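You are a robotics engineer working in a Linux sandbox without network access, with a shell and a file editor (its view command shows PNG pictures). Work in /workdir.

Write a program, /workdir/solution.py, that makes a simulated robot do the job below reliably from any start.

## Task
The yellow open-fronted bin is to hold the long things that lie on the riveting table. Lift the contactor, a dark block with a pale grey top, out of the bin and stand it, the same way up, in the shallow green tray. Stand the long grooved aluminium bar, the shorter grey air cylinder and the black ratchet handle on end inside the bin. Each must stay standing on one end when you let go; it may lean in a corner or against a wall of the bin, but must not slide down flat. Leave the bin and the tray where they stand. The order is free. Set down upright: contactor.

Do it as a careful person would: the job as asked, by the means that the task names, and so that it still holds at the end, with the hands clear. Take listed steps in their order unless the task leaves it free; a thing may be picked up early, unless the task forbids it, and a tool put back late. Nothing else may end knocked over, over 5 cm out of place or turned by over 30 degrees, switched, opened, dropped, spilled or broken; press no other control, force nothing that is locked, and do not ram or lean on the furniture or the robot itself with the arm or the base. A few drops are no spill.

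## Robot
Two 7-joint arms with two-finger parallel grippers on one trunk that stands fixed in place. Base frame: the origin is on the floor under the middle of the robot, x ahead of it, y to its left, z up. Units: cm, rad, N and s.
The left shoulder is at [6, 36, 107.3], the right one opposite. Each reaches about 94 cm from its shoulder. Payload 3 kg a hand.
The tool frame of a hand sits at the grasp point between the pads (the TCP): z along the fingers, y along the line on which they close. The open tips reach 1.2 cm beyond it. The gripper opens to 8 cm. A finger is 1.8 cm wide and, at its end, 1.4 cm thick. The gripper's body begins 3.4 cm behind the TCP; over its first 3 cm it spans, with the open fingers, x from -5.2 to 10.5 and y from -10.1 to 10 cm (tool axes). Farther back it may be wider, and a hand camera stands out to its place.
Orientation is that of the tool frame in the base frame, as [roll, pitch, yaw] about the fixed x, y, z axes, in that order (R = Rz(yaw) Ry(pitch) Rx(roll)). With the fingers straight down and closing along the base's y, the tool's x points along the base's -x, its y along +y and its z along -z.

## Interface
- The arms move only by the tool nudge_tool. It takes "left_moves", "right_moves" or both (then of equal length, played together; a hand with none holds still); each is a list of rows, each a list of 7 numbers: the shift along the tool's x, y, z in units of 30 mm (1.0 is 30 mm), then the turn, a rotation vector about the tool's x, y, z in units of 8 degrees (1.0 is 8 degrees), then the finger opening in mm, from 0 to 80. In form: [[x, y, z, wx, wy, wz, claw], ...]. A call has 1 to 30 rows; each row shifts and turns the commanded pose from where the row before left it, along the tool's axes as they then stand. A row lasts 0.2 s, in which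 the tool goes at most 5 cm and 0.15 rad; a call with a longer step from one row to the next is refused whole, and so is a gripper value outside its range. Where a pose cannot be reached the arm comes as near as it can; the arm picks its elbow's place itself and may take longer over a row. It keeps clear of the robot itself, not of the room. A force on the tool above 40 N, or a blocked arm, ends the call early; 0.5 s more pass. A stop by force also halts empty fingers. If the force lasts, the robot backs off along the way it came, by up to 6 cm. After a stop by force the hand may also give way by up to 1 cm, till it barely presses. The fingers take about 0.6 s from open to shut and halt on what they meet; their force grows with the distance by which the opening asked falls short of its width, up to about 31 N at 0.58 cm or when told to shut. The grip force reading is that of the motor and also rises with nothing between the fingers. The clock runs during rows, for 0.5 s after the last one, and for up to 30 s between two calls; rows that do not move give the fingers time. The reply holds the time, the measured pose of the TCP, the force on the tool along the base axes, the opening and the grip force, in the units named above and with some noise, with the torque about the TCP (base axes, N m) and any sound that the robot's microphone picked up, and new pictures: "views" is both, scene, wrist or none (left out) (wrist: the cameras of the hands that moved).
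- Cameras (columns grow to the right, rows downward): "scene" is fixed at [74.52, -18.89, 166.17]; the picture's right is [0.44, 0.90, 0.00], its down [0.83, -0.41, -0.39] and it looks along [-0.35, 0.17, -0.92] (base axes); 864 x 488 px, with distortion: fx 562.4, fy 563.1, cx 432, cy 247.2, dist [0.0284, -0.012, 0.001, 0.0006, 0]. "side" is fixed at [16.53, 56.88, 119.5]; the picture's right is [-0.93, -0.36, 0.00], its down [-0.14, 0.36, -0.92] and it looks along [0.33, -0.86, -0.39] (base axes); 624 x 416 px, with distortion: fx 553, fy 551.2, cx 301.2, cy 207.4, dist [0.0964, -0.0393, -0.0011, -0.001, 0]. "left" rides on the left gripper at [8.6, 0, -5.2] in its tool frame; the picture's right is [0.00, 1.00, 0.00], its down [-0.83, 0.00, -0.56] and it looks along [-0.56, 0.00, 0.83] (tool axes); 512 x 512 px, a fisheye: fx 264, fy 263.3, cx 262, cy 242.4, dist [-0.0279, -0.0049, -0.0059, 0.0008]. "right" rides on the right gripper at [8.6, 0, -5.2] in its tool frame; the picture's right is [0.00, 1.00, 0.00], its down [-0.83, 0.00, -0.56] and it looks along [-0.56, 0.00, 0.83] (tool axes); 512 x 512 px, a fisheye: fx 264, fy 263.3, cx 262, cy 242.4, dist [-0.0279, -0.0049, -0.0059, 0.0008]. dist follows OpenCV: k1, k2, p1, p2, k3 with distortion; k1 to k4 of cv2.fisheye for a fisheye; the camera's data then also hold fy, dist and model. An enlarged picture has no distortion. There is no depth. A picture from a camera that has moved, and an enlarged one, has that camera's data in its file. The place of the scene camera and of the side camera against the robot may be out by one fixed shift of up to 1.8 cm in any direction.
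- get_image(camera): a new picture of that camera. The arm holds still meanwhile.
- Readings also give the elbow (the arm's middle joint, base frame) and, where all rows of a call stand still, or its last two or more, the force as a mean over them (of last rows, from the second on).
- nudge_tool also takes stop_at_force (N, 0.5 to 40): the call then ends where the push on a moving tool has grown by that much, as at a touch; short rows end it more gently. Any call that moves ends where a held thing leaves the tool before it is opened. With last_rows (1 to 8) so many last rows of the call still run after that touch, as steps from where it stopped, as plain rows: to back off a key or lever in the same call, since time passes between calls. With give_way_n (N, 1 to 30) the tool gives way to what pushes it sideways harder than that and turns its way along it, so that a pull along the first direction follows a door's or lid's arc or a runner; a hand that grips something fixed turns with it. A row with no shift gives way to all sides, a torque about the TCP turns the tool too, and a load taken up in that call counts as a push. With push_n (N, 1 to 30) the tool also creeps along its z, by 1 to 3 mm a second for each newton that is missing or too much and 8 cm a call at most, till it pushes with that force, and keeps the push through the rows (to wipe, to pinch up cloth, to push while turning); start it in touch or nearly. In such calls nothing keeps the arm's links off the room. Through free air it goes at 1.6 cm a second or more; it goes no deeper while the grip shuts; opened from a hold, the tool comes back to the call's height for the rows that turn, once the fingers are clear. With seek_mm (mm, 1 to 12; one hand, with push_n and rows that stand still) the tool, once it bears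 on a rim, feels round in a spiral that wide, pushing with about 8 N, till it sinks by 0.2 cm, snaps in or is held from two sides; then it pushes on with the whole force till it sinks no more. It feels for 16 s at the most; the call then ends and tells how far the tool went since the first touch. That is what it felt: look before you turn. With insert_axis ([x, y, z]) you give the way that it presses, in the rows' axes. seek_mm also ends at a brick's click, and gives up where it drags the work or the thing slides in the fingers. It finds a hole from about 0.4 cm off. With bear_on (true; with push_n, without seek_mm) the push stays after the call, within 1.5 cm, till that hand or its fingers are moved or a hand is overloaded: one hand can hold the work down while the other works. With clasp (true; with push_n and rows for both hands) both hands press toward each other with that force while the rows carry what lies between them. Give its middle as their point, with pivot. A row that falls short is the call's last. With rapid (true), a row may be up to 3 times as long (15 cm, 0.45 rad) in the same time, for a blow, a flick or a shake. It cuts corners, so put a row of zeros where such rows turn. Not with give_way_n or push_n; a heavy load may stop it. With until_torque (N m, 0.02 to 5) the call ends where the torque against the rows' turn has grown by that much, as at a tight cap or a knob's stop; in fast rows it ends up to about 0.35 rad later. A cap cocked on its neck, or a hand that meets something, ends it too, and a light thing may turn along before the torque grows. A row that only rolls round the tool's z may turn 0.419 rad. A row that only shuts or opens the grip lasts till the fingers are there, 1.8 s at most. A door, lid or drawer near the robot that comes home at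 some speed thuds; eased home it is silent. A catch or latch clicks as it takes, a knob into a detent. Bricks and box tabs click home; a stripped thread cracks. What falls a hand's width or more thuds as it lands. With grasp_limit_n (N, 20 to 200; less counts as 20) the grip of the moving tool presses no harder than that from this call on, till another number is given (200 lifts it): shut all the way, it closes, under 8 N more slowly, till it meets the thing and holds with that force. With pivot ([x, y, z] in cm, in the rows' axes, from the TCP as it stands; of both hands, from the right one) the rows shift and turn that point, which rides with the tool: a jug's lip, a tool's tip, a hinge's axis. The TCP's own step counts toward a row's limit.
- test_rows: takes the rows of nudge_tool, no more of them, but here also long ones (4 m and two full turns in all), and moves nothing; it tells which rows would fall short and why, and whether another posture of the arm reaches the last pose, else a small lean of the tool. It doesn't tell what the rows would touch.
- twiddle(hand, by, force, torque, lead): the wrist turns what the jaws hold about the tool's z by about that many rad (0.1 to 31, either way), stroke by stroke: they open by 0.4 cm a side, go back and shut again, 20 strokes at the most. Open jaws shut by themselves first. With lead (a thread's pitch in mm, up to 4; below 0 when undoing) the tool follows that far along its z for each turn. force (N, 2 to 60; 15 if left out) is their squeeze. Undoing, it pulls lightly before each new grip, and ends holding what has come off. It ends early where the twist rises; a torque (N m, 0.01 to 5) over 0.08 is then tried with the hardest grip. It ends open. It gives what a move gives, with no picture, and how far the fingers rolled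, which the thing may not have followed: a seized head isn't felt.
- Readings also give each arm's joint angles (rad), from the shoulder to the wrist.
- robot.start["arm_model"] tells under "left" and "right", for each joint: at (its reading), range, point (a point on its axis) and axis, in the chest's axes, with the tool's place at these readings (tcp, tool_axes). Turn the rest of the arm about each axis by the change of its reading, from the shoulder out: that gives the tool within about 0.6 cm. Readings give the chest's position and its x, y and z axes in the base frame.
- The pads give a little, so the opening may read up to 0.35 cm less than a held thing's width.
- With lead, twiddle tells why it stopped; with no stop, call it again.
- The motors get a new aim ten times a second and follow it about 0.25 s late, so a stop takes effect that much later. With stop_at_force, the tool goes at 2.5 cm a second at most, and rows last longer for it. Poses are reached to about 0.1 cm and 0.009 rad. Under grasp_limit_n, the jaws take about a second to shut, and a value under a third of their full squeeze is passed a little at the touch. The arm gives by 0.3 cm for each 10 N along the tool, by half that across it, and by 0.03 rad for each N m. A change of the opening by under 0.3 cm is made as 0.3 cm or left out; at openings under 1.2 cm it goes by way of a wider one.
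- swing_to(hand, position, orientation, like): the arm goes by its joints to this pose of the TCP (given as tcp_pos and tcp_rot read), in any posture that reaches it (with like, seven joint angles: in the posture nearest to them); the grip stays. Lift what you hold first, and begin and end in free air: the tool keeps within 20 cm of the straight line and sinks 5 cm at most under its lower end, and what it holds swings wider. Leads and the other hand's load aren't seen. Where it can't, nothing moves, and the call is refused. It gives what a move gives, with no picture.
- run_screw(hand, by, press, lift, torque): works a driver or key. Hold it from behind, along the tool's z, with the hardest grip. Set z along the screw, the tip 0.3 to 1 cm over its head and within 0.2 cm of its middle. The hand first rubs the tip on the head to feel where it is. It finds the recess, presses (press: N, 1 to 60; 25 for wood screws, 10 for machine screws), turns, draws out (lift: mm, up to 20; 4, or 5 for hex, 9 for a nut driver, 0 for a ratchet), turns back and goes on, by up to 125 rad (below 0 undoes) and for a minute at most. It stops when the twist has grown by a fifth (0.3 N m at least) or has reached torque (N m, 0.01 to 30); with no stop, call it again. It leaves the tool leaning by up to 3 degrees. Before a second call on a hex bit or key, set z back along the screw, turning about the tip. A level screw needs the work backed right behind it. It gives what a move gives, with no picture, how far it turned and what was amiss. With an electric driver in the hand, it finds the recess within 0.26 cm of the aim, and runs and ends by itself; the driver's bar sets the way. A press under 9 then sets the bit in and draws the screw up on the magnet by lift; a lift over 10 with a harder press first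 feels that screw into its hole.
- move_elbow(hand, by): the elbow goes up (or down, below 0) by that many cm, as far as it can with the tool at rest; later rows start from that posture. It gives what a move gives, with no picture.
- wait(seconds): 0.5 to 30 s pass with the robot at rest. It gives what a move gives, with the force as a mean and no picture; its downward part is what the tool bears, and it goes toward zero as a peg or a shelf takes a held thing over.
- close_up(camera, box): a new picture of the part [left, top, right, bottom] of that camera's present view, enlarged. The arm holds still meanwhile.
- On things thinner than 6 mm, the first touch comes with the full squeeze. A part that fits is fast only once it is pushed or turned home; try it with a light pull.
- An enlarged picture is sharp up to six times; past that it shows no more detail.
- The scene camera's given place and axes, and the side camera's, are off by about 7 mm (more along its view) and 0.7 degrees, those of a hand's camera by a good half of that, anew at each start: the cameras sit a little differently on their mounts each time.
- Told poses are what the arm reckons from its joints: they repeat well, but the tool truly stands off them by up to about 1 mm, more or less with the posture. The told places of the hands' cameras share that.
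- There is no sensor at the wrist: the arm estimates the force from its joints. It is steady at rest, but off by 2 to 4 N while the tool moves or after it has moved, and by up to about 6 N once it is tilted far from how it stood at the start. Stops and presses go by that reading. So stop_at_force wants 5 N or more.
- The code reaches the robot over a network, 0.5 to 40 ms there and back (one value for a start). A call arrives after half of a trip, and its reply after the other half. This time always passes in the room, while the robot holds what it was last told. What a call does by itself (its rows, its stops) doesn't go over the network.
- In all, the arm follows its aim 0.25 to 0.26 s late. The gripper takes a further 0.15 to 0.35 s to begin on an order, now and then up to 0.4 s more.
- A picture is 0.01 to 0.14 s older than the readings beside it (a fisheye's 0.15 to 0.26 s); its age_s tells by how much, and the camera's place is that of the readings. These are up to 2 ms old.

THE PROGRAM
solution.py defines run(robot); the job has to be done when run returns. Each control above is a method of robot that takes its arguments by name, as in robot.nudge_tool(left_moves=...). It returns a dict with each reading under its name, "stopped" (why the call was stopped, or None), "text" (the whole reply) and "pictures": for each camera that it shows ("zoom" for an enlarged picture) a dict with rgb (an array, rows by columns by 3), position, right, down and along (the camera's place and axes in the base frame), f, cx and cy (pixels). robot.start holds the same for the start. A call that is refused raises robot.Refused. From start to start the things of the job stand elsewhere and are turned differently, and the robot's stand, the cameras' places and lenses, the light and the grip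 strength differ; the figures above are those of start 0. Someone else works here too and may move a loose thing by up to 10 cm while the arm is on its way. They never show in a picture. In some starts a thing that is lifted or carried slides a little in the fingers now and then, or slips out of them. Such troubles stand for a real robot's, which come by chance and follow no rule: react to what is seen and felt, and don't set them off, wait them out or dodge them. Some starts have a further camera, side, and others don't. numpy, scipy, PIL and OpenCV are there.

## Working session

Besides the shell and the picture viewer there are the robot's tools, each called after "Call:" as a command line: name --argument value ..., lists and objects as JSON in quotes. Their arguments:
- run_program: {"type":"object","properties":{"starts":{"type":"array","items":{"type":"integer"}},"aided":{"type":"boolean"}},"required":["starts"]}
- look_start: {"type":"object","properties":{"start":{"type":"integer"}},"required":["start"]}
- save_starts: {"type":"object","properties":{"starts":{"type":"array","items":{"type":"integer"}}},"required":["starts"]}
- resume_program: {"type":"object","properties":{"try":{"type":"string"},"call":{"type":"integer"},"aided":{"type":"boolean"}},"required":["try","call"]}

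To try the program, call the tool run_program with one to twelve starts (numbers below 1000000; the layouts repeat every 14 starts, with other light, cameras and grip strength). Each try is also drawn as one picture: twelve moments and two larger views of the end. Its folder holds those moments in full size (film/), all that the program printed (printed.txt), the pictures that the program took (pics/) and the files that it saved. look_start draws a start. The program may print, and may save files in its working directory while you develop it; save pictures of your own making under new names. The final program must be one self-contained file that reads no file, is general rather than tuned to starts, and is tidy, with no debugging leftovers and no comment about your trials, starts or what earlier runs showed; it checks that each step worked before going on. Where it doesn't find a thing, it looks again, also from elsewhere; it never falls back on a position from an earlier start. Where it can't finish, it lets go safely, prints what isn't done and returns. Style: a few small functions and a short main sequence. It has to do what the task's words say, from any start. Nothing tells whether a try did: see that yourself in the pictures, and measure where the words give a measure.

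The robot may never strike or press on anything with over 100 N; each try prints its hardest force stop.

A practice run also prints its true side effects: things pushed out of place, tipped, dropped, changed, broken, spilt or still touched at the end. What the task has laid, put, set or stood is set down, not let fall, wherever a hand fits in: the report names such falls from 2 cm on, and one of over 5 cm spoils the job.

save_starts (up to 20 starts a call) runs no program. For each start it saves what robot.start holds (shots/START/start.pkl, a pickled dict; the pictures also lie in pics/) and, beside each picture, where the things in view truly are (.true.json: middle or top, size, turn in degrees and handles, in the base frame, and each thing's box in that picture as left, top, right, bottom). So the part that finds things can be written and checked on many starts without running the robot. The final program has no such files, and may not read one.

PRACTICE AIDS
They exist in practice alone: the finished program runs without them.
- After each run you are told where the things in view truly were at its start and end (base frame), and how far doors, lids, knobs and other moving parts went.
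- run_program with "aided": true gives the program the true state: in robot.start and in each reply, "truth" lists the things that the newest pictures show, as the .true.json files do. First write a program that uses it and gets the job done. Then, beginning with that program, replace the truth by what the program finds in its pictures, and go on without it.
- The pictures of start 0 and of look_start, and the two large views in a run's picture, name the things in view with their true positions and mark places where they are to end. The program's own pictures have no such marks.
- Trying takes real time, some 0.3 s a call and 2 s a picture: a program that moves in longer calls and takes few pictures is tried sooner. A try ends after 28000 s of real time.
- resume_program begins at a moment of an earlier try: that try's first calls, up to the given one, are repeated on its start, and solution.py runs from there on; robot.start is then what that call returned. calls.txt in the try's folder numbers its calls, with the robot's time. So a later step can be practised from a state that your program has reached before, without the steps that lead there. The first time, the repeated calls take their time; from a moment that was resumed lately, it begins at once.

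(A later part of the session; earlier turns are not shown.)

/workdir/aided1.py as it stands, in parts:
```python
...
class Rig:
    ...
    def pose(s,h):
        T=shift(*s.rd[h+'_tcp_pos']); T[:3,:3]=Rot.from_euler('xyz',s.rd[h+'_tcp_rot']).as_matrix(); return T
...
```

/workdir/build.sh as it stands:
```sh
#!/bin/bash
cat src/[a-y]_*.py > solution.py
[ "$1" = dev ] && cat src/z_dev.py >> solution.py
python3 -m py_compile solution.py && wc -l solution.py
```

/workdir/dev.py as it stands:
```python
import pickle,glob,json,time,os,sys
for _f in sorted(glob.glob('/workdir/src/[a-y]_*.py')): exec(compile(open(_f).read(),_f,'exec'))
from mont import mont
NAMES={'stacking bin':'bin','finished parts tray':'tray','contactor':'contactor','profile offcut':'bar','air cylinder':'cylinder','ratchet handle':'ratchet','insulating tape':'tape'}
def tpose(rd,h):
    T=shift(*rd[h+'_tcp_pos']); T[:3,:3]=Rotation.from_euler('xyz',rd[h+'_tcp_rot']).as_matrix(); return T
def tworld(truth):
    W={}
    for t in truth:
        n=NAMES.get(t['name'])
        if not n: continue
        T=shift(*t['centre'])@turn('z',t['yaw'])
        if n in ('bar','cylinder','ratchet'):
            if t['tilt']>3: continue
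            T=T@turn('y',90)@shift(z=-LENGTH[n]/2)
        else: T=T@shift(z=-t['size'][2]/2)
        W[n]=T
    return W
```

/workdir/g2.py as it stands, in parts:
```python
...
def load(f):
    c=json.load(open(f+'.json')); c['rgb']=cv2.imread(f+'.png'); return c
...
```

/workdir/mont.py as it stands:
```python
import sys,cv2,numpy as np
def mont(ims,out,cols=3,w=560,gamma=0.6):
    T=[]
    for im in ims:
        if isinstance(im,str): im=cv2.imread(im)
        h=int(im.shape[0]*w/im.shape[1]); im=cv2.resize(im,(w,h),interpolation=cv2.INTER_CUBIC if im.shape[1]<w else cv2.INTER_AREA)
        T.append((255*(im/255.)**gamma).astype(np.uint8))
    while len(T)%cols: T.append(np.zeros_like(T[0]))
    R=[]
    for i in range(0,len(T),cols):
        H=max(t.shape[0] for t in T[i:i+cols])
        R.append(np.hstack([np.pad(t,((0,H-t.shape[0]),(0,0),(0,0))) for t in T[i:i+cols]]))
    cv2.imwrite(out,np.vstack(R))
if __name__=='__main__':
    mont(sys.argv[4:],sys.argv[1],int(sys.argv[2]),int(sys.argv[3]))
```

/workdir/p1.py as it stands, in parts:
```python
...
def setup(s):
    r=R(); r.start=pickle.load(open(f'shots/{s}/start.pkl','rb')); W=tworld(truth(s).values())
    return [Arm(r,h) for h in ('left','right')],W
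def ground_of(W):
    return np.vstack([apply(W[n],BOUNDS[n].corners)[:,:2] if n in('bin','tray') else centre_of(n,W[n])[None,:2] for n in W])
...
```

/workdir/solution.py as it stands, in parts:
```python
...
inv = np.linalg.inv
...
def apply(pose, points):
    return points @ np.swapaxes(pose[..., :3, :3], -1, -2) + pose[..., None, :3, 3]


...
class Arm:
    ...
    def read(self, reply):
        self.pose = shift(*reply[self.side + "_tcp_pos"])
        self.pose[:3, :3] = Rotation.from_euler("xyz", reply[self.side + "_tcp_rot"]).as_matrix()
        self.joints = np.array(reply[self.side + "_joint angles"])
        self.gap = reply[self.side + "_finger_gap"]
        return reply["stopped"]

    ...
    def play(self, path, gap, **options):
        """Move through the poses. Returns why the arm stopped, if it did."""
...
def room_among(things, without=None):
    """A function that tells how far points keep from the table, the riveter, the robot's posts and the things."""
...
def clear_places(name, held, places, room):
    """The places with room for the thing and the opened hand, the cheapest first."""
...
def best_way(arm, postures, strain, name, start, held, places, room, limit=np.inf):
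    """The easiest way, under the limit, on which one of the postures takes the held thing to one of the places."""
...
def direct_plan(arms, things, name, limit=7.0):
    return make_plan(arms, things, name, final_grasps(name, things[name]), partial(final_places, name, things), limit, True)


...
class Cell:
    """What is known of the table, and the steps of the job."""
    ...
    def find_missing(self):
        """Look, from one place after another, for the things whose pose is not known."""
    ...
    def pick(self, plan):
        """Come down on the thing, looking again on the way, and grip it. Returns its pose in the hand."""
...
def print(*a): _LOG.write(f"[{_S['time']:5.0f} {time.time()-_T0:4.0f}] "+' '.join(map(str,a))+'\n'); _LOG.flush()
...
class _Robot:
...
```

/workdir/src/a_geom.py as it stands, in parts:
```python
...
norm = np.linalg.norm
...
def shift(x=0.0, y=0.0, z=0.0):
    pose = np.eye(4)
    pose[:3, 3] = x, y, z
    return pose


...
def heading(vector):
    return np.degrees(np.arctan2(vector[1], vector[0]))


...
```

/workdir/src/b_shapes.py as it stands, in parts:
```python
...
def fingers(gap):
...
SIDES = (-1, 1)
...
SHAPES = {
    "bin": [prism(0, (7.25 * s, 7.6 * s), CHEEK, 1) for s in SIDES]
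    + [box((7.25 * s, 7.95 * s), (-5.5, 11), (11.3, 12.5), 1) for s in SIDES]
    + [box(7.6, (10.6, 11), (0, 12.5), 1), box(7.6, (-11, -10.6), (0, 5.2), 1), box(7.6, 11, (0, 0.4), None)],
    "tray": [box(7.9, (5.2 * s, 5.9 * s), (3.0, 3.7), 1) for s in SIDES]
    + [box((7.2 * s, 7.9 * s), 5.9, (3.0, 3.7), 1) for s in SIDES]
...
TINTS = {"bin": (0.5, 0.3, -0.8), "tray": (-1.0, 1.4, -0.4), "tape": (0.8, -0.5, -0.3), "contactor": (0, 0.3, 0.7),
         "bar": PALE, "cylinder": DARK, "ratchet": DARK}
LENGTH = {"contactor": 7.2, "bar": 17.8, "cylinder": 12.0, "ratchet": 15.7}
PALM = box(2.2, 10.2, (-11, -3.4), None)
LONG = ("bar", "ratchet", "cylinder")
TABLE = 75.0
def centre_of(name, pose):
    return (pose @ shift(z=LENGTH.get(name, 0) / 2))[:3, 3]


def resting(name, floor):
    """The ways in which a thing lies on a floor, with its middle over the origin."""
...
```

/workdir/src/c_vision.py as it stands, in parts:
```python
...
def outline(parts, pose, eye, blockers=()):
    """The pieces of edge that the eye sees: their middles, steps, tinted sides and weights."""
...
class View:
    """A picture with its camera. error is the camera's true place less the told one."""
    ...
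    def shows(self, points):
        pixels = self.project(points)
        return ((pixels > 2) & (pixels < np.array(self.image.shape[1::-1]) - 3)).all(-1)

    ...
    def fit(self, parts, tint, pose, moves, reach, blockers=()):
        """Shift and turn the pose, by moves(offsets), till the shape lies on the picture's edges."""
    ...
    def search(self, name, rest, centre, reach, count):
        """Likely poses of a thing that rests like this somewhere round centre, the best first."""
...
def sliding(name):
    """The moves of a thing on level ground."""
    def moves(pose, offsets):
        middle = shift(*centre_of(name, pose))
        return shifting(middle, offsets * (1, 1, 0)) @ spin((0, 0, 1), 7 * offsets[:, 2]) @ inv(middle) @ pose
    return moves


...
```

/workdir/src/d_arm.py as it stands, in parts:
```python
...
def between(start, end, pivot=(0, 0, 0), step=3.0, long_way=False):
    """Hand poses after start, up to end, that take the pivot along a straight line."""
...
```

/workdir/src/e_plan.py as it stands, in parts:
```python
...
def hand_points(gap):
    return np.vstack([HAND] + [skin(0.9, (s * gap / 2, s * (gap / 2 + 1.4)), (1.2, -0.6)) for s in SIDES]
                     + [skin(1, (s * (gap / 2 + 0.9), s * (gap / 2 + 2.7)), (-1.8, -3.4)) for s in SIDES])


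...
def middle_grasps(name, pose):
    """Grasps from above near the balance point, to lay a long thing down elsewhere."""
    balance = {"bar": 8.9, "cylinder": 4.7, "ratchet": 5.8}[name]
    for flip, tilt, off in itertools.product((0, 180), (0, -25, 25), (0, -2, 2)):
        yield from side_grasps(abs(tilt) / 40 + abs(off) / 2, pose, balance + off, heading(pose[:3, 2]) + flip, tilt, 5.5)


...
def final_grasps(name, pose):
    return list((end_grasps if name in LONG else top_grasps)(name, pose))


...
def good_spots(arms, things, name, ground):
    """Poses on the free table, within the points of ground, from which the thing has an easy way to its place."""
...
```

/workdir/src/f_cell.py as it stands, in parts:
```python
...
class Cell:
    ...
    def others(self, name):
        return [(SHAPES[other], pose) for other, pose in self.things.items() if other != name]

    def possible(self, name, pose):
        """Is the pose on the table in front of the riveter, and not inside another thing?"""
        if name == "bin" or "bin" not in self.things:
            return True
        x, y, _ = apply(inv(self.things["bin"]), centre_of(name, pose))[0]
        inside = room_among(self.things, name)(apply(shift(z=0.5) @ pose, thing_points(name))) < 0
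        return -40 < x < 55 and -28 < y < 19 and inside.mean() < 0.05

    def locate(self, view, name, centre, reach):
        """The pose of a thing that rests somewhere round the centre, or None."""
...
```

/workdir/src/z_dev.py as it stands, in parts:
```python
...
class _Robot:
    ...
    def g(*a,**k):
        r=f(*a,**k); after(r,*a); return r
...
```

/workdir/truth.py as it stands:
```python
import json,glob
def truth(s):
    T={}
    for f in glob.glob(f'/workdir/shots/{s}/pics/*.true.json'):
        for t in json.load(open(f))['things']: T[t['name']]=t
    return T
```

View /workdir/m.png

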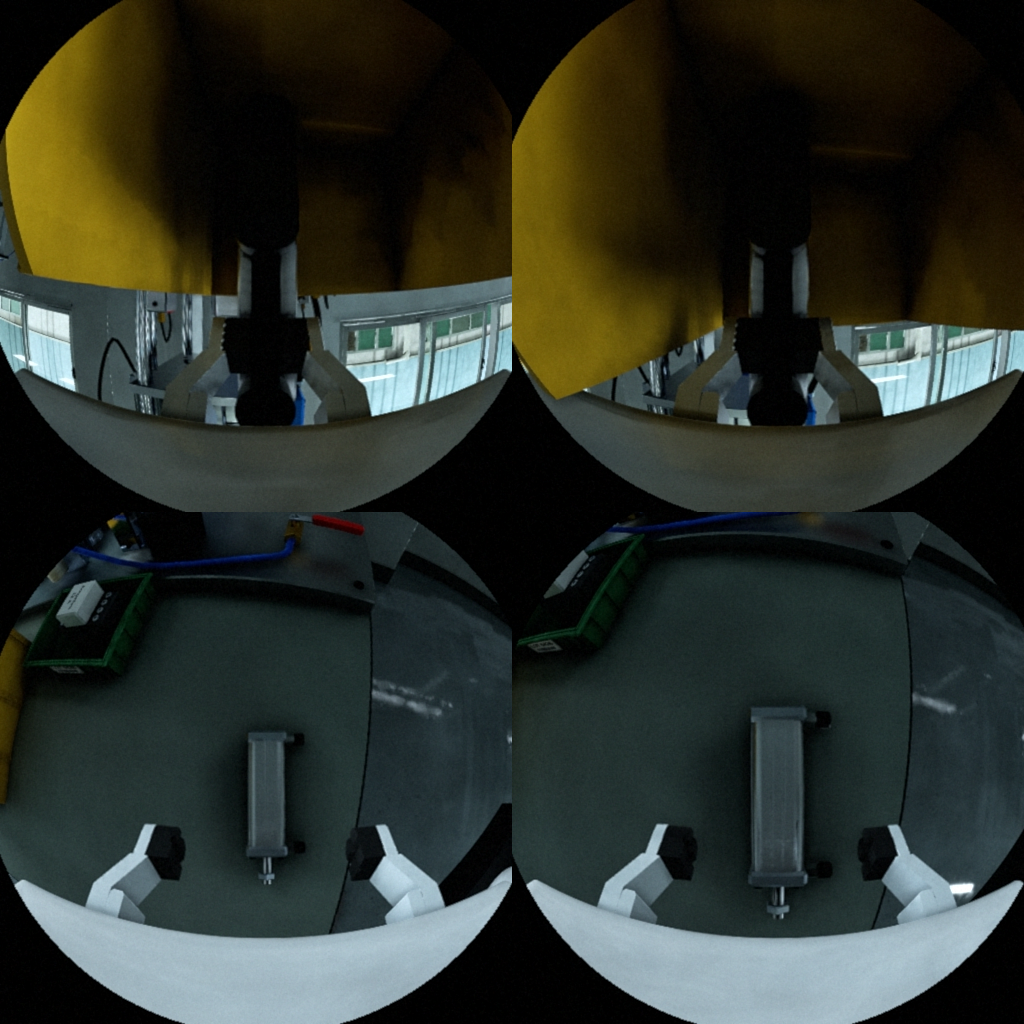

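```bash
cd /workdir && ls runs; ./build.sh dev && cat >> solution.py <<'EOF'

def run(robot):
    try:
        rb=_Robot(robot); cell=Cell(rb); cell.find_missing()
        plan=direct_plan(cell.arms,cell.things,'cylinder')
        for k in range(3):
            try: held=cell.pick(plan); break
            except Trouble as e:
                print(e); plan=direct_plan(cell.arms,cell.things,'cylinder')
        arm=plan.arm; room=room_among(cell.things,'cylinder')
        way=best_way(arm, arm.joints[None], np.zeros(1), 'cylinder', arm.pose, held, clear_places('cylinder', held, plan.places(held), room), room)
        print(len(way.carry))
        def show():
            r=rb.get_image(camera=arm.side); t=_S['truth'].get('cylinder')
            print('gap',arm.gap,r[arm.side+'_grasp_force'],np.round(r[arm.side+'_contact_force'],1),'z',round(arm.pose[2,3]-75,1),t and (apply(inv(arm.pose),np.array(t['centre'])).round(2).tolist(),t['tilt']))
        show()
        for i in range(0,len(way.carry),6):
            s=arm.play(way.carry[i:i+6],0); show()
            if s: break
    except Exception: print(traceback.format_exc())
EOF
```

```text
002_start0
003_start0
004_start0
005_start0
006_start0
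007_start0
008_start1
008_start2
008_start3
008_start4
008_start5
008_start6
008_start7
008_start8
009_start2
010_start5
011_start5
990 solution.py
```

Call:
run_program --starts '[5,19]' --aided true

```text
start 5: the program ran to its end; ended at 4 s after 3 calls; force stops 0; side effects: none; picture: runs/012_start5/film.png
truly, at the start (base frame, cm): contactor middle [70.8, 10.0, 79.0], turned -135.0 degrees; done tray top [68.6, -13.0, 75.3], turned -136.0 degrees; air cylinder middle [40.5, -19.1, 76.3], turned 145.0 degrees; profile offcut middle [53.4, 16.5, 76.5], turned -137.0 degrees; ratchet handle middle [49.6, -1.9, 76.1], turned -96.0 degrees; spin riveter air valve middle [60.6, -42.7, 81.1], turned to 0.0 degrees (shut 0.0, open 90.0); finished parts tray middle [68.6, -13.0, 76.8], turned -136.0 degrees; stacking bin middle [72.2, 8.6, 81.2], turned -135.0 degrees; spin riveter peening head middle [86.3, -49.5, 98.9], slid to 0.0 (shut 0.0, open 6.0); insulating tape middle [84.2, 20.6, 75.9], turned -135.0 degrees; spin riveter loading slide middle [85.1, -50.6, 79.7], slid to 0.0 (shut 0.0, open 14.0)
truly, at the end (base frame, cm): contactor middle [70.8, 10.0, 79.0], turned -135.0 degrees; done tray top [68.6, -13.0, 75.3], turned -136.0 degrees; air cylinder middle [40.5, -19.1, 76.3], turned 145.0 degrees; bin top [72.2, 8.6, 75.4], turned -135.0 degrees; profile offcut middle [53.4, 16.5, 76.5], turned -137.0 degrees; ratchet handle middle [49.6, -1.9, 76.1], turned -96.0 degrees; spin riveter air valve middle [60.6, -42.7, 81.1], turned to 0.0 degrees (shut 0.0, open 90.0)
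truly, parts that move: spin riveter air valve turns from 0 (shut) to 90 (open) degrees: 0 at the start, 0 to 0 on the way, 0 at the end; spin riveter peening head slides from 0 (shut) to 60 (open) mm: 0 at the start, 0 to 0 on the way, 0 at the end; spin riveter loading slide slides from 0 (shut) to 140 (open) mm: 0 at the start, 0 to 0 on the way, 0 at the end

start 19: the program ran to its end; ended at 4 s after 3 calls; force stops 0; side effects: none; picture: runs/012_start19/film.png
truly, at the start (base frame, cm): contactor middle [70.8, 10.0, 79.0], turned -135.0 degrees; done tray top [68.6, -13.0, 75.3], turned -136.0 degrees; air cylinder middle [40.5, -19.1, 76.3], turned 145.0 degrees; bin top [72.2, 8.6, 75.4], turned -135.0 degrees; profile offcut middle [53.4, 16.5, 76.5], turned -137.0 degrees; ratchet handle middle [49.6, -1.9, 76.1], turned -96.0 degrees; spin riveter air valve middle [60.6, -42.7, 81.1], turned to 0.0 degrees (shut 0.0, open 90.0); finished parts tray middle [68.6, -13.0, 76.8], turned -136.0 degrees; stacking bin middle [72.2, 8.6, 81.2], turned -135.0 degrees; insulating tape middle [84.2, 20.6, 75.9], turned -135.0 degrees
truly, at the end (base frame, cm): contactor middle [70.8, 10.0, 79.0], turned -135.0 degrees; done tray top [68.6, -13.0, 75.3], turned -136.0 degrees; air cylinder middle [40.5, -19.1, 76.3], turned 145.0 degrees; bin top [72.2, 8.6, 75.4], turned -135.0 degrees; profile offcut middle [53.4, 16.5, 76.5], turned -137.0 degrees; ratchet handle middle [49.6, -1.9, 76.1], turned -96.0 degrees; spin riveter air valve middle [60.6, -42.7, 81.1], turned to 0.0 degrees (shut 0.0, open 90.0)
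truly, parts that move: spin riveter air valve turns from 0 (shut) to 90 (open) degrees: 0 at the start, 0 to 0 on the way, 0 at the end
```

```bash
cd /workdir && tail -8 runs/012_start5/log.txt
```

```text
              ~~~~~~~~~^^^^^^
  File "solution.py", line 958, in g
    r=f(*a,**k); after(r,*a); return r
  File "solution.py", line 817, in pick
    name, arm, grasp = plan.name, plan.arm, plan.grasp
                       ^^^^^^^^^
AttributeError: 'NoneType' object has no attribute 'name'
```

```bash
cd /workdir && python3 - <<'EOF'
s=open('solution.py').read()
s=s.replace("cell.find_missing()\n        plan=direct","cell.find_missing(); del cell.things['contactor']\n        plan=direct").replace("for i in range(0,len(way.carry),6):","for i in range(0,len(way.carry)-9,6):")
open('solution.py','w').write(s)
EOF
tail -22 solution.py | head -5
```

```text
    except Exception: print(traceback.format_exc())
    print('END'); pickle.dump(_S['rec'],open('rec.pkl','wb'))

def run(robot):
    try:
```

Call:
run_program --starts '[5,19]' --aided true

```text
start 5: the program ran to its end; ended at 64 s after 17 calls; force stops 0; side effects: cylinder is still touched; picture: runs/013_start5/film.png
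truly, at the start (base frame, cm): contactor middle [70.8, 10.0, 79.0], turned -135.0 degrees; done tray top [68.6, -13.0, 75.3], turned -136.0 degrees; air cylinder middle [40.5, -19.1, 76.3], turned 145.0 degrees; profile offcut middle [53.4, 16.5, 76.5], turned -137.0 degrees; ratchet handle middle [49.6, -1.9, 76.1], turned -96.0 degrees; spin riveter air valve middle [60.6, -42.7, 81.1], turned to 0.0 degrees (shut 0.0, open 90.0); finished parts tray middle [68.6, -13.0, 76.8], turned -136.0 degrees; stacking bin middle [72.2, 8.6, 81.2], turned -135.0 degrees; spin riveter peening head middle [86.3, -49.5, 98.9], slid to 0.0 (shut 0.0, open 6.0); insulating tape middle [84.2, 20.6, 75.9], turned -135.0 degrees; spin riveter loading slide middle [85.1, -50.6, 79.7], slid to 0.0 (shut 0.0, open 14.0)
truly, at the end (base frame, cm): contactor middle [70.8, 10.0, 79.0], turned -135.0 degrees; done tray top [68.6, -13.0, 75.3], turned -136.0 degrees; air cylinder middle [40.5, -19.0, 76.4], turned 145.0 degrees; bin top [72.2, 8.6, 75.4], turned -135.0 degrees; profile offcut middle [53.4, 16.5, 76.5], turned -137.0 degrees; ratchet handle middle [49.6, -1.9, 76.1], turned -96.0 degrees; finished parts tray middle [68.6, -13.0, 76.8], turned -136.0 degrees; spin riveter air valve middle [60.6, -42.7, 81.1], turned to 0.0 degrees (shut 0.0, open 90.0); stacking bin middle [72.2, 8.6, 81.2], turned -135.0 degrees
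truly, parts that move: spin riveter air valve turns from 0 (shut) to 90 (open) degrees: 0 at the start, 0 to 0 on the way, 0 at the end; spin riveter peening head slides from 0 (shut) to 60 (open) mm: 0 at the start, 0 to 0 on the way, 0 at the end; spin riveter loading slide slides from 0 (shut) to 140 (open) mm: 0 at the start, 0 to 0 on the way, 0 at the end

start 19: the program ran to its end; ended at 55 s after 17 calls; force stops 0; side effects: cylinder is still touched; picture: runs/013_start19/film.png
truly, at the start (base frame, cm): contactor middle [70.8, 10.0, 79.0], turned -135.0 degrees; done tray top [68.6, -13.0, 75.3], turned -136.0 degrees; air cylinder middle [40.5, -19.1, 76.3], turned 145.0 degrees; bin top [72.2, 8.6, 75.4], turned -135.0 degrees; profile offcut middle [53.4, 16.5, 76.5], turned -137.0 degrees; ratchet handle middle [49.6, -1.9, 76.1], turned -96.0 degrees; spin riveter air valve middle [60.6, -42.7, 81.1], turned to 0.0 degrees (shut 0.0, open 90.0); finished parts tray middle [68.6, -13.0, 76.8], turned -136.0 degrees; stacking bin middle [72.2, 8.6, 81.2], turned -135.0 degrees; insulating tape middle [84.2, 20.6, 75.9], turned -135.0 degrees
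truly, at the end (base frame, cm): contactor middle [70.8, 10.0, 79.0], turned -135.0 degrees; done tray top [68.6, -13.0, 75.3], turned -136.0 degrees; air cylinder middle [40.4, -19.2, 76.4], turned 145.0 degrees; bin top [72.2, 8.6, 75.4], turned -135.0 degrees; profile offcut middle [53.4, 16.5, 76.5], turned -137.0 degrees; ratchet handle middle [49.6, -1.9, 76.1], turned -96.0 degrees; finished parts tray middle [68.6, -13.0, 76.8], turned -136.0 degrees; spin riveter air valve middle [60.6, -42.7, 81.1], turned to 0.0 degrees (shut 0.0, open 90.0); stacking bin middle [72.2, 8.6, 81.2], turned -135.0 degrees
truly, parts that move: spin riveter air valve turns from 0 (shut) to 90 (open) degrees: 0 at the start, 0 to 0 on the way, 0 at the end
```

```bash
cd /workdir && tail -n 12 runs/013_start5/log.txt runs/013_start19/log.txt | cut -c1-160
```

```text
==> runs/013_start5/log.txt <==
[   55  173]   p5 locate cylinder ok 0.97/0.90 d15 err[-0.0, 0.0, 0.1] yaw-0.4 tilt0
[   64  195]   picked gap 2.7 q [0.7, 0.7, 0.3, 1.9, -2.2, 0.4, -0.8]
[   64  195] 39
[   64  197] Traceback (most recent call last):
  File "solution.py", line 1006, in run
    show()
    ~~~~^^
  File "solution.py", line 1005, in show
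    print('gap',arm.gap,r[arm.side+'_grasp_force'],np.round(r[arm.side+'_contact_force'],1),'z',round(arm.pose[2,3]-75,1),t and (apply(inv(arm.pose),np.array(t[
                        ~^^^^^^^^^^^^^^^^^^^^^^^^^
KeyError: 'left_grasp_force'


==> runs/013_start19/log.txt <==
[   48  149]   p5 locate cylinder ok 1.04/0.91 d14 err[-0.1, -0.1, 0.1] yaw0.0 tilt0
[   55  166]   picked gap 2.7 q [0.3, 0.9, 0.7, 2.0, -2.2, 0.7, -1.1]
[   55  167] 43
[   55  169] Traceback (most recent call last):
  File "solution.py", line 1006, in run
    show()
    ~~~~^^
  File "solution.py", line 1005, in show
    print('gap',arm.gap,r[arm.side+'_grasp_force'],np.round(r[arm.side+'_contact_force'],1),'z',round(arm.pose[2,3]-75,1),t and (apply(inv(arm.pose),np.array(t[
                        ~^^^^^^^^^^^^^^^^^^^^^^^^^
KeyError: 'left_grasp_force'
```

```bash
cd /workdir && python3 - <<'EOF'
s=open('solution.py').read()
s=s.replace("r=rb.get_image(camera=arm.side); t=_S","r=rb.nudge_tool(**{arm.side+'_moves':[[0]*7]},views='wrist'); t=_S")
open('solution.py','w').write(s)
EOF
grep -n "views='wrist'" solution.py | cut -c1-80
```

```text
1004:            r=rb.nudge_tool(**{arm.side+'_moves':[[0]*7]},views='wrist'); t
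```

Call:
run_program --starts '[5,19]' --aided true

```text
start 5: the program ran to its end; ended at 72 s after 27 calls; force stops 0; side effects: cylinder is still touched; picture: runs/014_start5/film.png
truly, at the start (base frame, cm): contactor middle [70.8, 10.0, 79.0], turned -135.0 degrees; done tray top [68.6, -13.0, 75.3], turned -136.0 degrees; air cylinder middle [40.5, -19.1, 76.3], turned 145.0 degrees; profile offcut middle [53.4, 16.5, 76.5], turned -137.0 degrees; ratchet handle middle [49.6, -1.9, 76.1], turned -96.0 degrees; spin riveter air valve middle [60.6, -42.7, 81.1], turned to 0.0 degrees (shut 0.0, open 90.0); finished parts tray middle [68.6, -13.0, 76.8], turned -136.0 degrees; stacking bin middle [72.2, 8.6, 81.2], turned -135.0 degrees; spin riveter peening head middle [86.3, -49.5, 98.9], slid to 0.0 (shut 0.0, open 6.0); insulating tape middle [84.2, 20.6, 75.9], turned -135.0 degrees; spin riveter loading slide middle [85.1, -50.6, 79.7], slid to 0.0 (shut 0.0, open 14.0)
truly, at the end (base frame, cm): contactor middle [70.8, 10.0, 79.0], turned -135.0 degrees; done tray top [68.6, -13.0, 75.3], turned -136.0 degrees; air cylinder middle [59.6, -1.0, 97.9], turned -96.0 degrees; bin top [72.2, 8.6, 75.4], turned -135.0 degrees; profile offcut middle [53.4, 16.5, 76.5], turned -137.0 degrees; ratchet handle middle [49.6, -1.9, 76.1], turned -96.0 degrees; stacking bin middle [72.2, 8.6, 81.2], turned -135.0 degrees; finished parts tray middle [68.6, -13.0, 76.8], turned -136.0 degrees; spin riveter air valve middle [60.6, -42.7, 81.1], turned to 0.0 degrees (shut 0.0, open 90.0); insulating tape middle [84.2, 20.6, 75.9], turned -135.0 degrees
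truly, parts that move: spin riveter air valve turns from 0 (shut) to 90 (open) degrees: 0 at the start, 0 to 0 on the way, 0 at the end; spin riveter peening head slides from 0 (shut) to 60 (open) mm: 0 at the start, 0 to 0 on the way, 0 at the end; spin riveter loading slide slides from 0 (shut) to 140 (open) mm: 0 at the start, 0 to 0 on the way, 0 at the end

start 19: the program ran to its end; ended at 63 s after 21 calls; force stops 0; side effects: none; picture: runs/014_start19/film.png
truly, at the start (base frame, cm): contactor middle [70.8, 10.0, 79.0], turned -135.0 degrees; done tray top [68.6, -13.0, 75.3], turned -136.0 degrees; air cylinder middle [40.5, -19.1, 76.3], turned 145.0 degrees; bin top [72.2, 8.6, 75.4], turned -135.0 degrees; profile offcut middle [53.4, 16.5, 76.5], turned -137.0 degrees; ratchet handle middle [49.6, -1.9, 76.1], turned -96.0 degrees; spin riveter air valve middle [60.6, -42.7, 81.1], turned to 0.0 degrees (shut 0.0, open 90.0); finished parts tray middle [68.6, -13.0, 76.8], turned -136.0 degrees; stacking bin middle [72.2, 8.6, 81.2], turned -135.0 degrees; insulating tape middle [84.2, 20.6, 75.9], turned -135.0 degrees
truly, at the end (base frame, cm): contactor middle [70.8, 10.0, 79.0], turned -135.0 degrees; done tray top [68.6, -13.0, 75.3], turned -136.0 degrees; air cylinder middle [36.6, -13.1, 76.3], turned 149.0 degrees; bin top [72.2, 8.6, 75.4], turned -135.0 degrees; profile offcut middle [53.4, 16.5, 76.5], turned -137.0 degrees; ratchet handle middle [49.6, -1.9, 76.1], turned -96.0 degrees; spin riveter air valve middle [60.6, -42.7, 81.1], turned to 0.0 degrees (shut 0.0, open 90.0); finished parts tray middle [68.6, -13.0, 76.8], turned -136.0 degrees; stacking bin middle [72.2, 8.6, 81.2], turned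 -135.0 degrees
truly, parts that move: spin riveter air valve turns from 0 (shut) to 90 (open) degrees: 0 at the start, 0 to 0 on the way, 0 at the end
```

```bash
cd /workdir && tail -n 10 runs/014_start5/log.txt runs/014_start19/log.txt | cut -c1-160
```

```text
==> runs/014_start5/log.txt <==
[   46  144]   p4 locate cylinder ok 1.10/0.97 d20 err[-0.0, 0.0, 0.1] yaw-0.4 tilt0
[   52  163]   p5 locate cylinder ok 1.00/0.93 d14 err[-0.0, 0.0, 0.1] yaw-0.5 tilt0
[   59  181]   picked gap 2.7 q [0.7, 0.7, 0.3, 1.9, -2.1, 0.4, -0.8]
[   59  182] 39
[   60  186] gap 2.7 29.0 [ 0.7 -0.1  1.1] z 1.8 ([[0.6, -0.09, 1.13]], 0)
[   62  196] gap 2.7 28.7 [ 1.4 -0.1 -3.3] z 12.1 ([[0.57, -0.1, 1.14]], 0)
[   65  207] gap 2.7 29.0 [ 0.7  0.  -3.4] z 19.2 ([[0.56, -0.11, 1.16]], 9)
[   67  218] gap 2.7 29.1 [-0.4  0.  -3.2] z 21.2 ([[0.74, 0.01, 1.16]], 27)
[   70  228] gap 2.7 29.4 [ 0.8 -0.1 -3.1] z 22.9 ([[0.69, 0.06, 1.17]], 45)
[   72  239] gap 2.7 29.0 [ 1.1 -0.1 -2.5] z 24.2 ([[0.72, 0.08, 1.1]], 63)

==> runs/014_start19/log.txt <==
[   42  132]   p4 locate cylinder ok 1.05/0.92 d20 err[-0.1, -0.2, 0.1] yaw0.2 tilt0
[   48  152]   p5 locate cylinder ok 1.04/0.92 d14 err[-0.1, -0.1, 0.1] yaw0.2 tilt0
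[   56  172]   picked gap 2.7 q [0.3, 0.9, 0.7, 2.0, -2.2, 0.7, -1.1]
[   56  172] 43
[   57  178] gap 2.7 38.8 [-3.1  5.8  7.6] z 2.0 ([[0.54, -0.05, 1.26]], 0)
[   60  190] gap 2.7 38.7 [-0.8  2.7 -3.7] z 6.0 ([[0.56, -0.04, 1.29]], 33)
[   62  198]    stop: nudge_tool stopped in row 6 (left hand): the held thing left the tool; the comman
[   62  198]    text: heard: thud
[   63  200]    stop: nudge_tool stopped in row 1 (left hand): the held thing left the tool; the comman
[   63  200] gap 0.0 26.6 [-1.1  1.5  1.2] z 16.8 ([[-9.58, -2.92, 14.45]], 90)
```

```bash
cd /workdir && for d in runs/008_start* runs/009* runs/010*; do echo "== $d"; cat $d/log.txt $d/printed.txt 2>/dev/null | grep -i -E "left the|thud|slip|cylinder" | cut -c1-150 | head -8; done; ls runs/014_start19/pics runs/014_start19/film
```

```text
== runs/008_start1
== runs/008_start2
cylinder 0 {'name': 'air cylinder', 'centre': [41.8, -18.9, 76.3], 'size': [12.0, 2.7, 2.7], 'yaw': 117.0, 'tilt': 0, 'foot_top_z': [75.0, 77.7]}
== runs/008_start3
== runs/008_start4
== runs/008_start5
cylinder 0 {'name': 'air cylinder', 'centre': [40.5, -19.1, 76.3], 'size': [12.0, 2.7, 2.7], 'yaw': 145.0, 'tilt': 0, 'foot_top_z': [75.0, 77.7]}
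     {'name': 'air cylinder', 'centre': [40.4, -19.0, 96.1], 'size': [12.0, 2.7, 2.7], 'yaw': 145.0, 'tilt': 0, 'foot_top_z': [94.8, 97.5]} [ 40.4 -19
     {'name': 'air cylinder', 'centre': [67.8, 13.2, 101.4], 'size': [12.0, 2.7, 2.7], 'yaw': 157.0, 'tilt': 90, 'foot_top_z': [95.4, 107.4]} [ 67.7  
     {'name': 'air cylinder', 'centre': [67.9, 13.1, 83.0], 'size': [12.0, 2.7, 2.7], 'yaw': 163.0, 'tilt': 90, 'foot_top_z': [77.0, 89.0]} [67.8 13.1
     {'name': 'air cylinder', 'centre': [67.9, 13.1, 81.4], 'size': [12.0, 2.7, 2.7], 'yaw': -134.0, 'tilt': 90, 'foot_top_z': [75.4, 87.4]}
     {'name': 'air cylinder', 'centre': [67.9, 13.1, 81.4], 'size': [12.0, 2.7, 2.7], 'yaw': -134.0, 'tilt': 90, 'foot_top_z': [75.4, 87.4]}
== runs/008_start6
cylinder 0 {'name': 'air cylinder', 'centre': [32.5, -9.0, 76.3], 'size': [12.0, 2.7, 2.7], 'yaw': -110.0, 'tilt': 0, 'foot_top_z': [75.0, 77.7]}
     {'name': 'air cylinder', 'centre': [32.5, -9.0, 96.3], 'size': [12.0, 2.7, 2.7], 'yaw': -110.0, 'tilt': 0, 'foot_top_z': [95.0, 97.7]} [32.5 -9. 
     {'name': 'air cylinder', 'centre': [65.8, 11.4, 101.4], 'size': [12.0, 2.7, 2.7], 'yaw': -83.0, 'tilt': 89, 'foot_top_z': [95.4, 107.4]} [ 65.8  
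     {'name': 'air cylinder', 'centre': [66.0, 11.4, 83.0], 'size': [12.0, 2.7, 2.7], 'yaw': 50.0, 'tilt': 90, 'foot_top_z': [77.0, 89.0]} [66.1 11.3 
     {'name': 'air cylinder', 'centre': [65.9, 11.5, 81.4], 'size': [12.0, 2.7, 2.7], 'yaw': -135.0, 'tilt': 90, 'foot_top_z': [75.4, 87.4]}
     {'name': 'air cylinder', 'centre': [65.9, 11.5, 81.4], 'size': [12.0, 2.7, 2.7], 'yaw': -135.0, 'tilt': 90, 'foot_top_z': [75.4, 87.4]}
== runs/008_start7
   STOP stopped in row 5 (left hand): the held thing left the tool; the commanded pose is now the measured one 13.8
cylinder 0 {'name': 'air cylinder', 'centre': [31.0, -8.4, 76.3], 'size': [12.0, 2.7, 2.7], 'yaw': 115.0, 'tilt': 0, 'foot_top_z': [75.0, 77.7]}
== runs/008_start8
   STOP stopped in row 6 (left hand): the held thing left the tool; the commanded pose is now the measured one 74.8
cylinder 0 {'name': 'air cylinder', 'centre': [40.8, -16.6, 76.3], 'size': [12.0, 2.7, 2.7], 'yaw': -17.0, 'tilt': 0, 'foot_top_z': [75.0, 77.7]}
     {'name': 'air cylinder', 'centre': [40.8, -16.6, 96.3], 'size': [12.0, 2.7, 2.7], 'yaw': -17.0, 'tilt': 0, 'foot_top_z': [95.0, 97.7]} [ 40.8 -16
     {'name': 'air cylinder', 'centre': [76.3, 14.9, 101.3], 'size': [12.0, 2.7, 2.7], 'yaw': 11.0, 'tilt': 90, 'foot_top_z': [95.3, 107.3]} [ 76.4  1
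     {'name': 'air cylinder', 'centre': [76.4, 15.0, 82.8], 'size': [12.0, 2.7, 2.7], 'yaw': -80.0, 'tilt': 90, 'foot_top_z': [76.7, 88.8]} [76.4 14.9
     {'name': 'air cylinder', 'centre': [76.5, 14.8, 81.4], 'size': [12.0, 2.7, 2.7], 'yaw': -135.0, 'tilt': 90, 'foot_top_z': [75.4, 87.4]}
     {'name': 'air cylinder', 'centre': [76.5, 14.8, 81.4], 'size': [12.0, 2.7, 2.7], 'yaw': -135.0, 'tilt': 90, 'foot_top_z': [75.4, 87.4]}
== runs/009_start2
== runs/010_start5
runs/014_start19/film:
00_0s.png
01_4s.png
02_4s.png
03_25s.png
04_35s.png
05_42s.png
06_42s.png
07_48s.png
08_54s.png
09_59s.png
10_59s.png
11_63s.png

runs/014_start19/pics:
000_left.json
000_left.png
000_right.json
000_right.png
000_scene.json
000_scene.png
000_side.json
000_side.png
003_scene.json
003_scene.png
008_left.json
008_left.png
012_left.json
012_left.png
015_left.json
015_left.png
018_left.json
018_left.png
022_left.json
022_left.png
025_left.json
025_left.png
027_left.json
027_left.png
```

```bash
cd /workdir && python3 mont.py m.png 3 400 runs/014_start19/pics/{022,025,027}_left.png runs/014_start19/film/{09_59s,10_59s,11_63s}.png; cat runs/014_start19/calls.txt | tail -7
```

```text
15 54.1 s nudge_tool
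16 56.0 s nudge_tool
17 57.2 s nudge_tool
18 59.1 s nudge_tool
19 59.8 s nudge_tool
20 62.0 s nudge_tool
21 62.6 s nudge_tool
```

View /workdir/m.png

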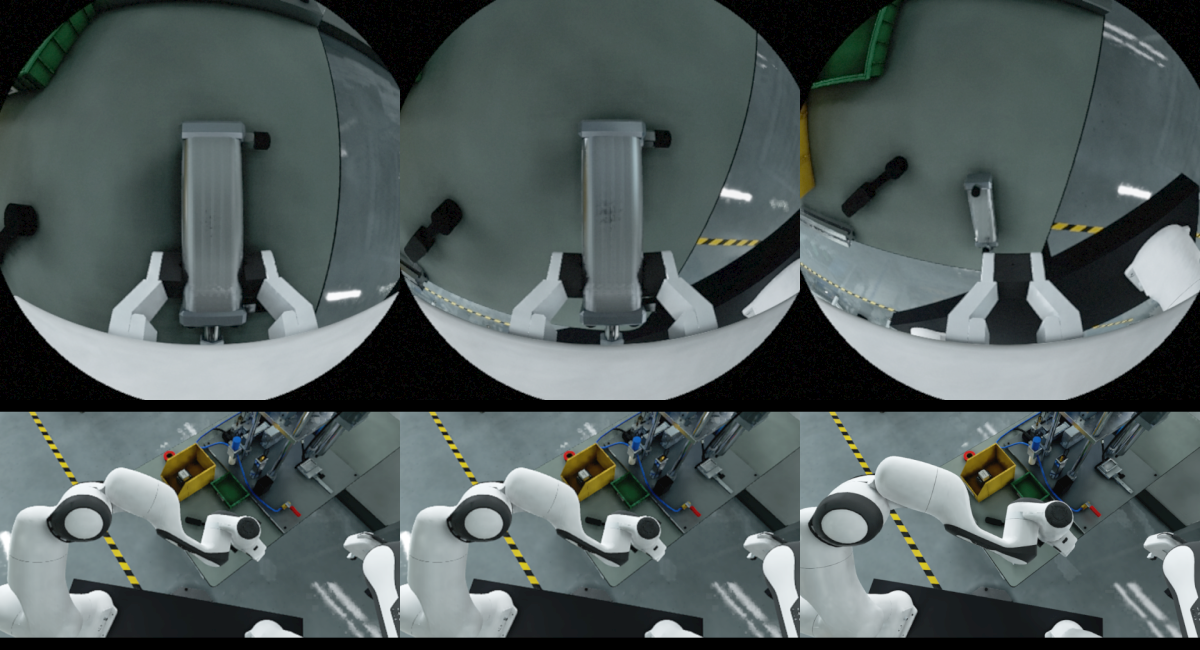

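```bash
cd /workdir && cat > d1.py <<'EOF'
from dev import *
from p1 import setup, ground_of
from t1 import draw,bgr
rec=pickle.load(open('runs/011_start5/rec.pkl','rb'))
arms,W0=setup(5); W=dict(rec[-1]['things']); del W['cylinder']
cam=json.load(open('runs/011_start5/pics/137_scene.json')); cam['rgb']=cv2.imread('runs/011_start5/pics/137_scene.png')[...,::-1]
v=View(cam,np.array([2.05,.7,0]))
c=Cell.__new__(Cell); c.things=W
p=c.locate(v,'cylinder',(58,0),42); W['cylinder']=p
B=inv(W['bin']); print((B@p)[:3,3].round(1),heading((B@p)[:3,2]).round(),p[:3,1].round(1), (B@W['tray'])[:3,3].round(1))
pickle.dump(W,open('W011.pkl','wb'))
room=room_among(W,'cylinder')
print([round(room(apply(between(shift(z=14) @ g.pose, g.pose, step=2.0), hand_points(g.gap))).min(),1) for g in final_grasps('cylinder',p)])
print([round(room(apply(between(shift(z=14) @ g.pose, g.pose, step=2.0), hand_points(g.gap))).min(),1) for g in middle_grasps('cylinder',p)])
t=time.time(); print(len(list(itertools.islice(good_spots(arms,W,'cylinder',ground_of(W0)),4))),time.time()-t)
im=cv2.imread('runs/011_start5/pics/137_scene.png'); im2=cv2.imread('runs/011_start5/pics/117_scene.png')
mont([im2[60:420,200:700],im[60:420,200:700]],'m.png',2,600)
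EOF
grep -n "^def \|__main__" t1.py; python3 d1.py
```

```text
4:def draw(im,V,parts,pose,col,k=1,blockers=()):
9:def bgr(c,k=1): return cv2.resize((255*(c['rgb'][:,:,::-1]/255)**.6).astype(np.uint8),None,fx=k,fy=k,interpolation=cv2.INTER_CUBIC)
10:if __name__=='__main__':
[6.6 2.8 1.4] 93.0 [-0.  0.  1.] [17.6 12.8  0. ]
[np.float64(-5.2), np.float64(-5.3), np.float64(-5.1), np.float64(-4.4), np.float64(-4.5), np.float64(-4.3), np.float64(-3.3), np.float64(-3.4), np.float64(-3.2)]
[np.float64(-0.4), np.float64(-0.4), np.float64(-0.4), np.float64(-0.3), np.float64(-0.3), np.float64(-0.4), np.float64(-0.4), np.float64(-0.3), np.float64(-0.5), np.float64(-0.8), np.float64(-0.8), np.float64(-0.8), np.float64(-1.1), np.float64(-1.0), np.float64(-1.0), np.float64(-0.5), np.float64(-0.4), np.float64(-0.5), np.float64(-1.0), np.float64(-1.1), np.float64(-0.9), np.float64(-0.5), np.float64(-0.5), np.float64(-0.5), np.float64(-3.0), np.float64(-3.1), np.float64(-2.9), np.float64(-0.4), np.float64(-1.0), np.float64(-0.4), np.float64(-0.3), np.float64(-1.0), np.float64(-0.3), np.float64(-1.5), np.float64(-1.4), np.float64(-1.6), np.float64(-1.5), np.float64(-1.4), np.float64(-1.6), np.float64(-0.5), np.float64(-0.6), np.float64(-0.5), np.float64(-3.5), np.float64(-3.4), np.float64(-3.6), np.float64(-0.8), np.float64(-1.0), np.float64(-0.8), np.float64(-1.1), np.float64(-1.0), np.float64(-1.0), np.float64(-0.5), np.float64(-1.1), np.float64(-0.4)]
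4 6.325023412704468
```

View /workdir/m.png

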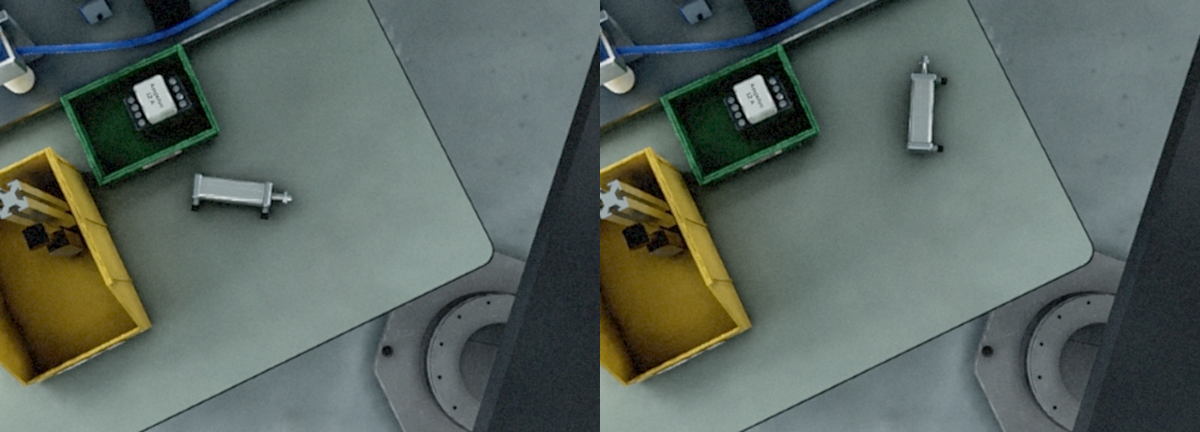

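```bash
cd /workdir && cat t1.py | sed -n 10,40p; cat truth.py; cat par.sh
```

```text
if __name__=='__main__':
  for s in map(int,sys.argv[1:]):
    S=pickle.load(open(f'shots/{s}/start.pkl','rb')); W=tworld(truth(s).values()); V=View(S['pictures']['scene'])
    out=[]; t=time.time()
    for n in SHAPES:
        rest=resting(n,TABLE+(.4 if n=='contactor' else 0))[0]
        C=[V.fit(SHAPES[n],TINTS[n],p,sliding(n),.8) for p in V.search(n,rest,(58,0),42,6)]
        if n not in W: out.append(f'{n[:4]} ?? {max(c[0] for c in C):.2f}'); continue
        good=[norm(centre_of(n,p)-centre_of(n,W[n]))<3 and (apart(p,W[n])[1]<15 or n in('bar','tray','contactor','tape')) for _,p in C]
        g=max([c[0] for c,k in zip(C,good) if k],default=0); b=max([c[0] for c,k in zip(C,good) if not k],default=0)
        out.append(f'{n[:4]} {g:.2f}/{b:.2f}'+('!' if g<=b else ' '))
    print(s,*out,round(time.time()-t,1))
import json,glob
def truth(s):
    T={}
    for f in glob.glob(f'/workdir/shots/{s}/pics/*.true.json'):
        for t in json.load(open(f))['things']: T[t['name']]=t
    return T
#!/bin/bash
# par.sh script args... : split args over two processes
export OMP_NUM_THREADS=1 OPENBLAS_NUM_THREADS=1
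f=$1; shift; a=("$@"); n=$(( (${#a[@]}+1)/2 ))
timeout 560 python3 $f "${a[@]:0:n}" > o1.txt 2>&1 &
timeout 560 python3 $f "${a[@]:n}" > o2.txt 2>&1
wait; cat o1.txt o2.txt
```

```bash
cd /workdir && cat > t5.py <<'EOF'
# true vs false scores of long things over the whole table
from dev import *
from truth import truth
def pic(path):
    cam=json.load(open(path+'.json')); cam['rgb']=cv2.imread(path+'.png')[...,::-1].copy(); return cam
def cases(key):
    if key.isdigit():
        S=pickle.load(open(f'shots/{key}/start.pkl','rb')); W=tworld(truth(int(key)).values())
        v=View(S['pictures']['scene']); c=Cell.__new__(Cell); c.things={}
        b=c.locate(v,'bin',(58,0),42); e=(W['bin']-b)[:3,3]*(1,1,0)
        yield 'scene',View(S['pictures']['scene'],e),W
        for h in ('left','right'):
            yield h,View(S['pictures'][h],blockers=[(fingers(8)+[PALM],tpose(S,h))]),W
def test(v,W,n):
    c=Cell.__new__(Cell); c.things={k:p for k,p in W.items() if k!=n}; c.rejected=[]
    G=[p for rest in resting(n,TABLE) for p in v.search(n,rest,(58,0),42,7) if c.possible(n,p)]
    F=[v.fit(SHAPES[n],TINTS[n],p,sliding(n),.9,c.others(n)) for p in G]
    R=[]
    for s,p in F:
        if not c.possible(n,p) or s<.4: continue
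        d=norm(centre_of(n,p)-centre_of(n,W[n])) if n in W else 99
        sh=max(v.fit(SHAPES[n],TINTS[n],p@shift(z=k*LENGTH[n]),sliding(n),.1,c.others(n))[0] for k in SIDES)
        w=outline(SHAPES[n],p,v.eye,v.blockers+c.others(n)); w0=outline(SHAPES[n],p,v.eye)
        R.append((d,s,sh,(w[3]*v.shows(apply(p,w[0]))).sum()/w0[3].sum(),*(inv(W['bin'])@p)[:2,3]))
    return R
if __name__=='__main__':
  for key in sys.argv[1:]:
    out=[]
    for cam,v,W in cases(key):
        for n in LONG: out+=[(key,cam,n,*r) for r in test(v,W,n)]
    pickle.dump(out,open(f'/tmp/t5_{key}.pkl','wb'))
EOF
time ./par.sh t5.py $(seq 0 19)
```

```text
real	5m2.071s
user	9m53.594s
sys	0m0.579s
```

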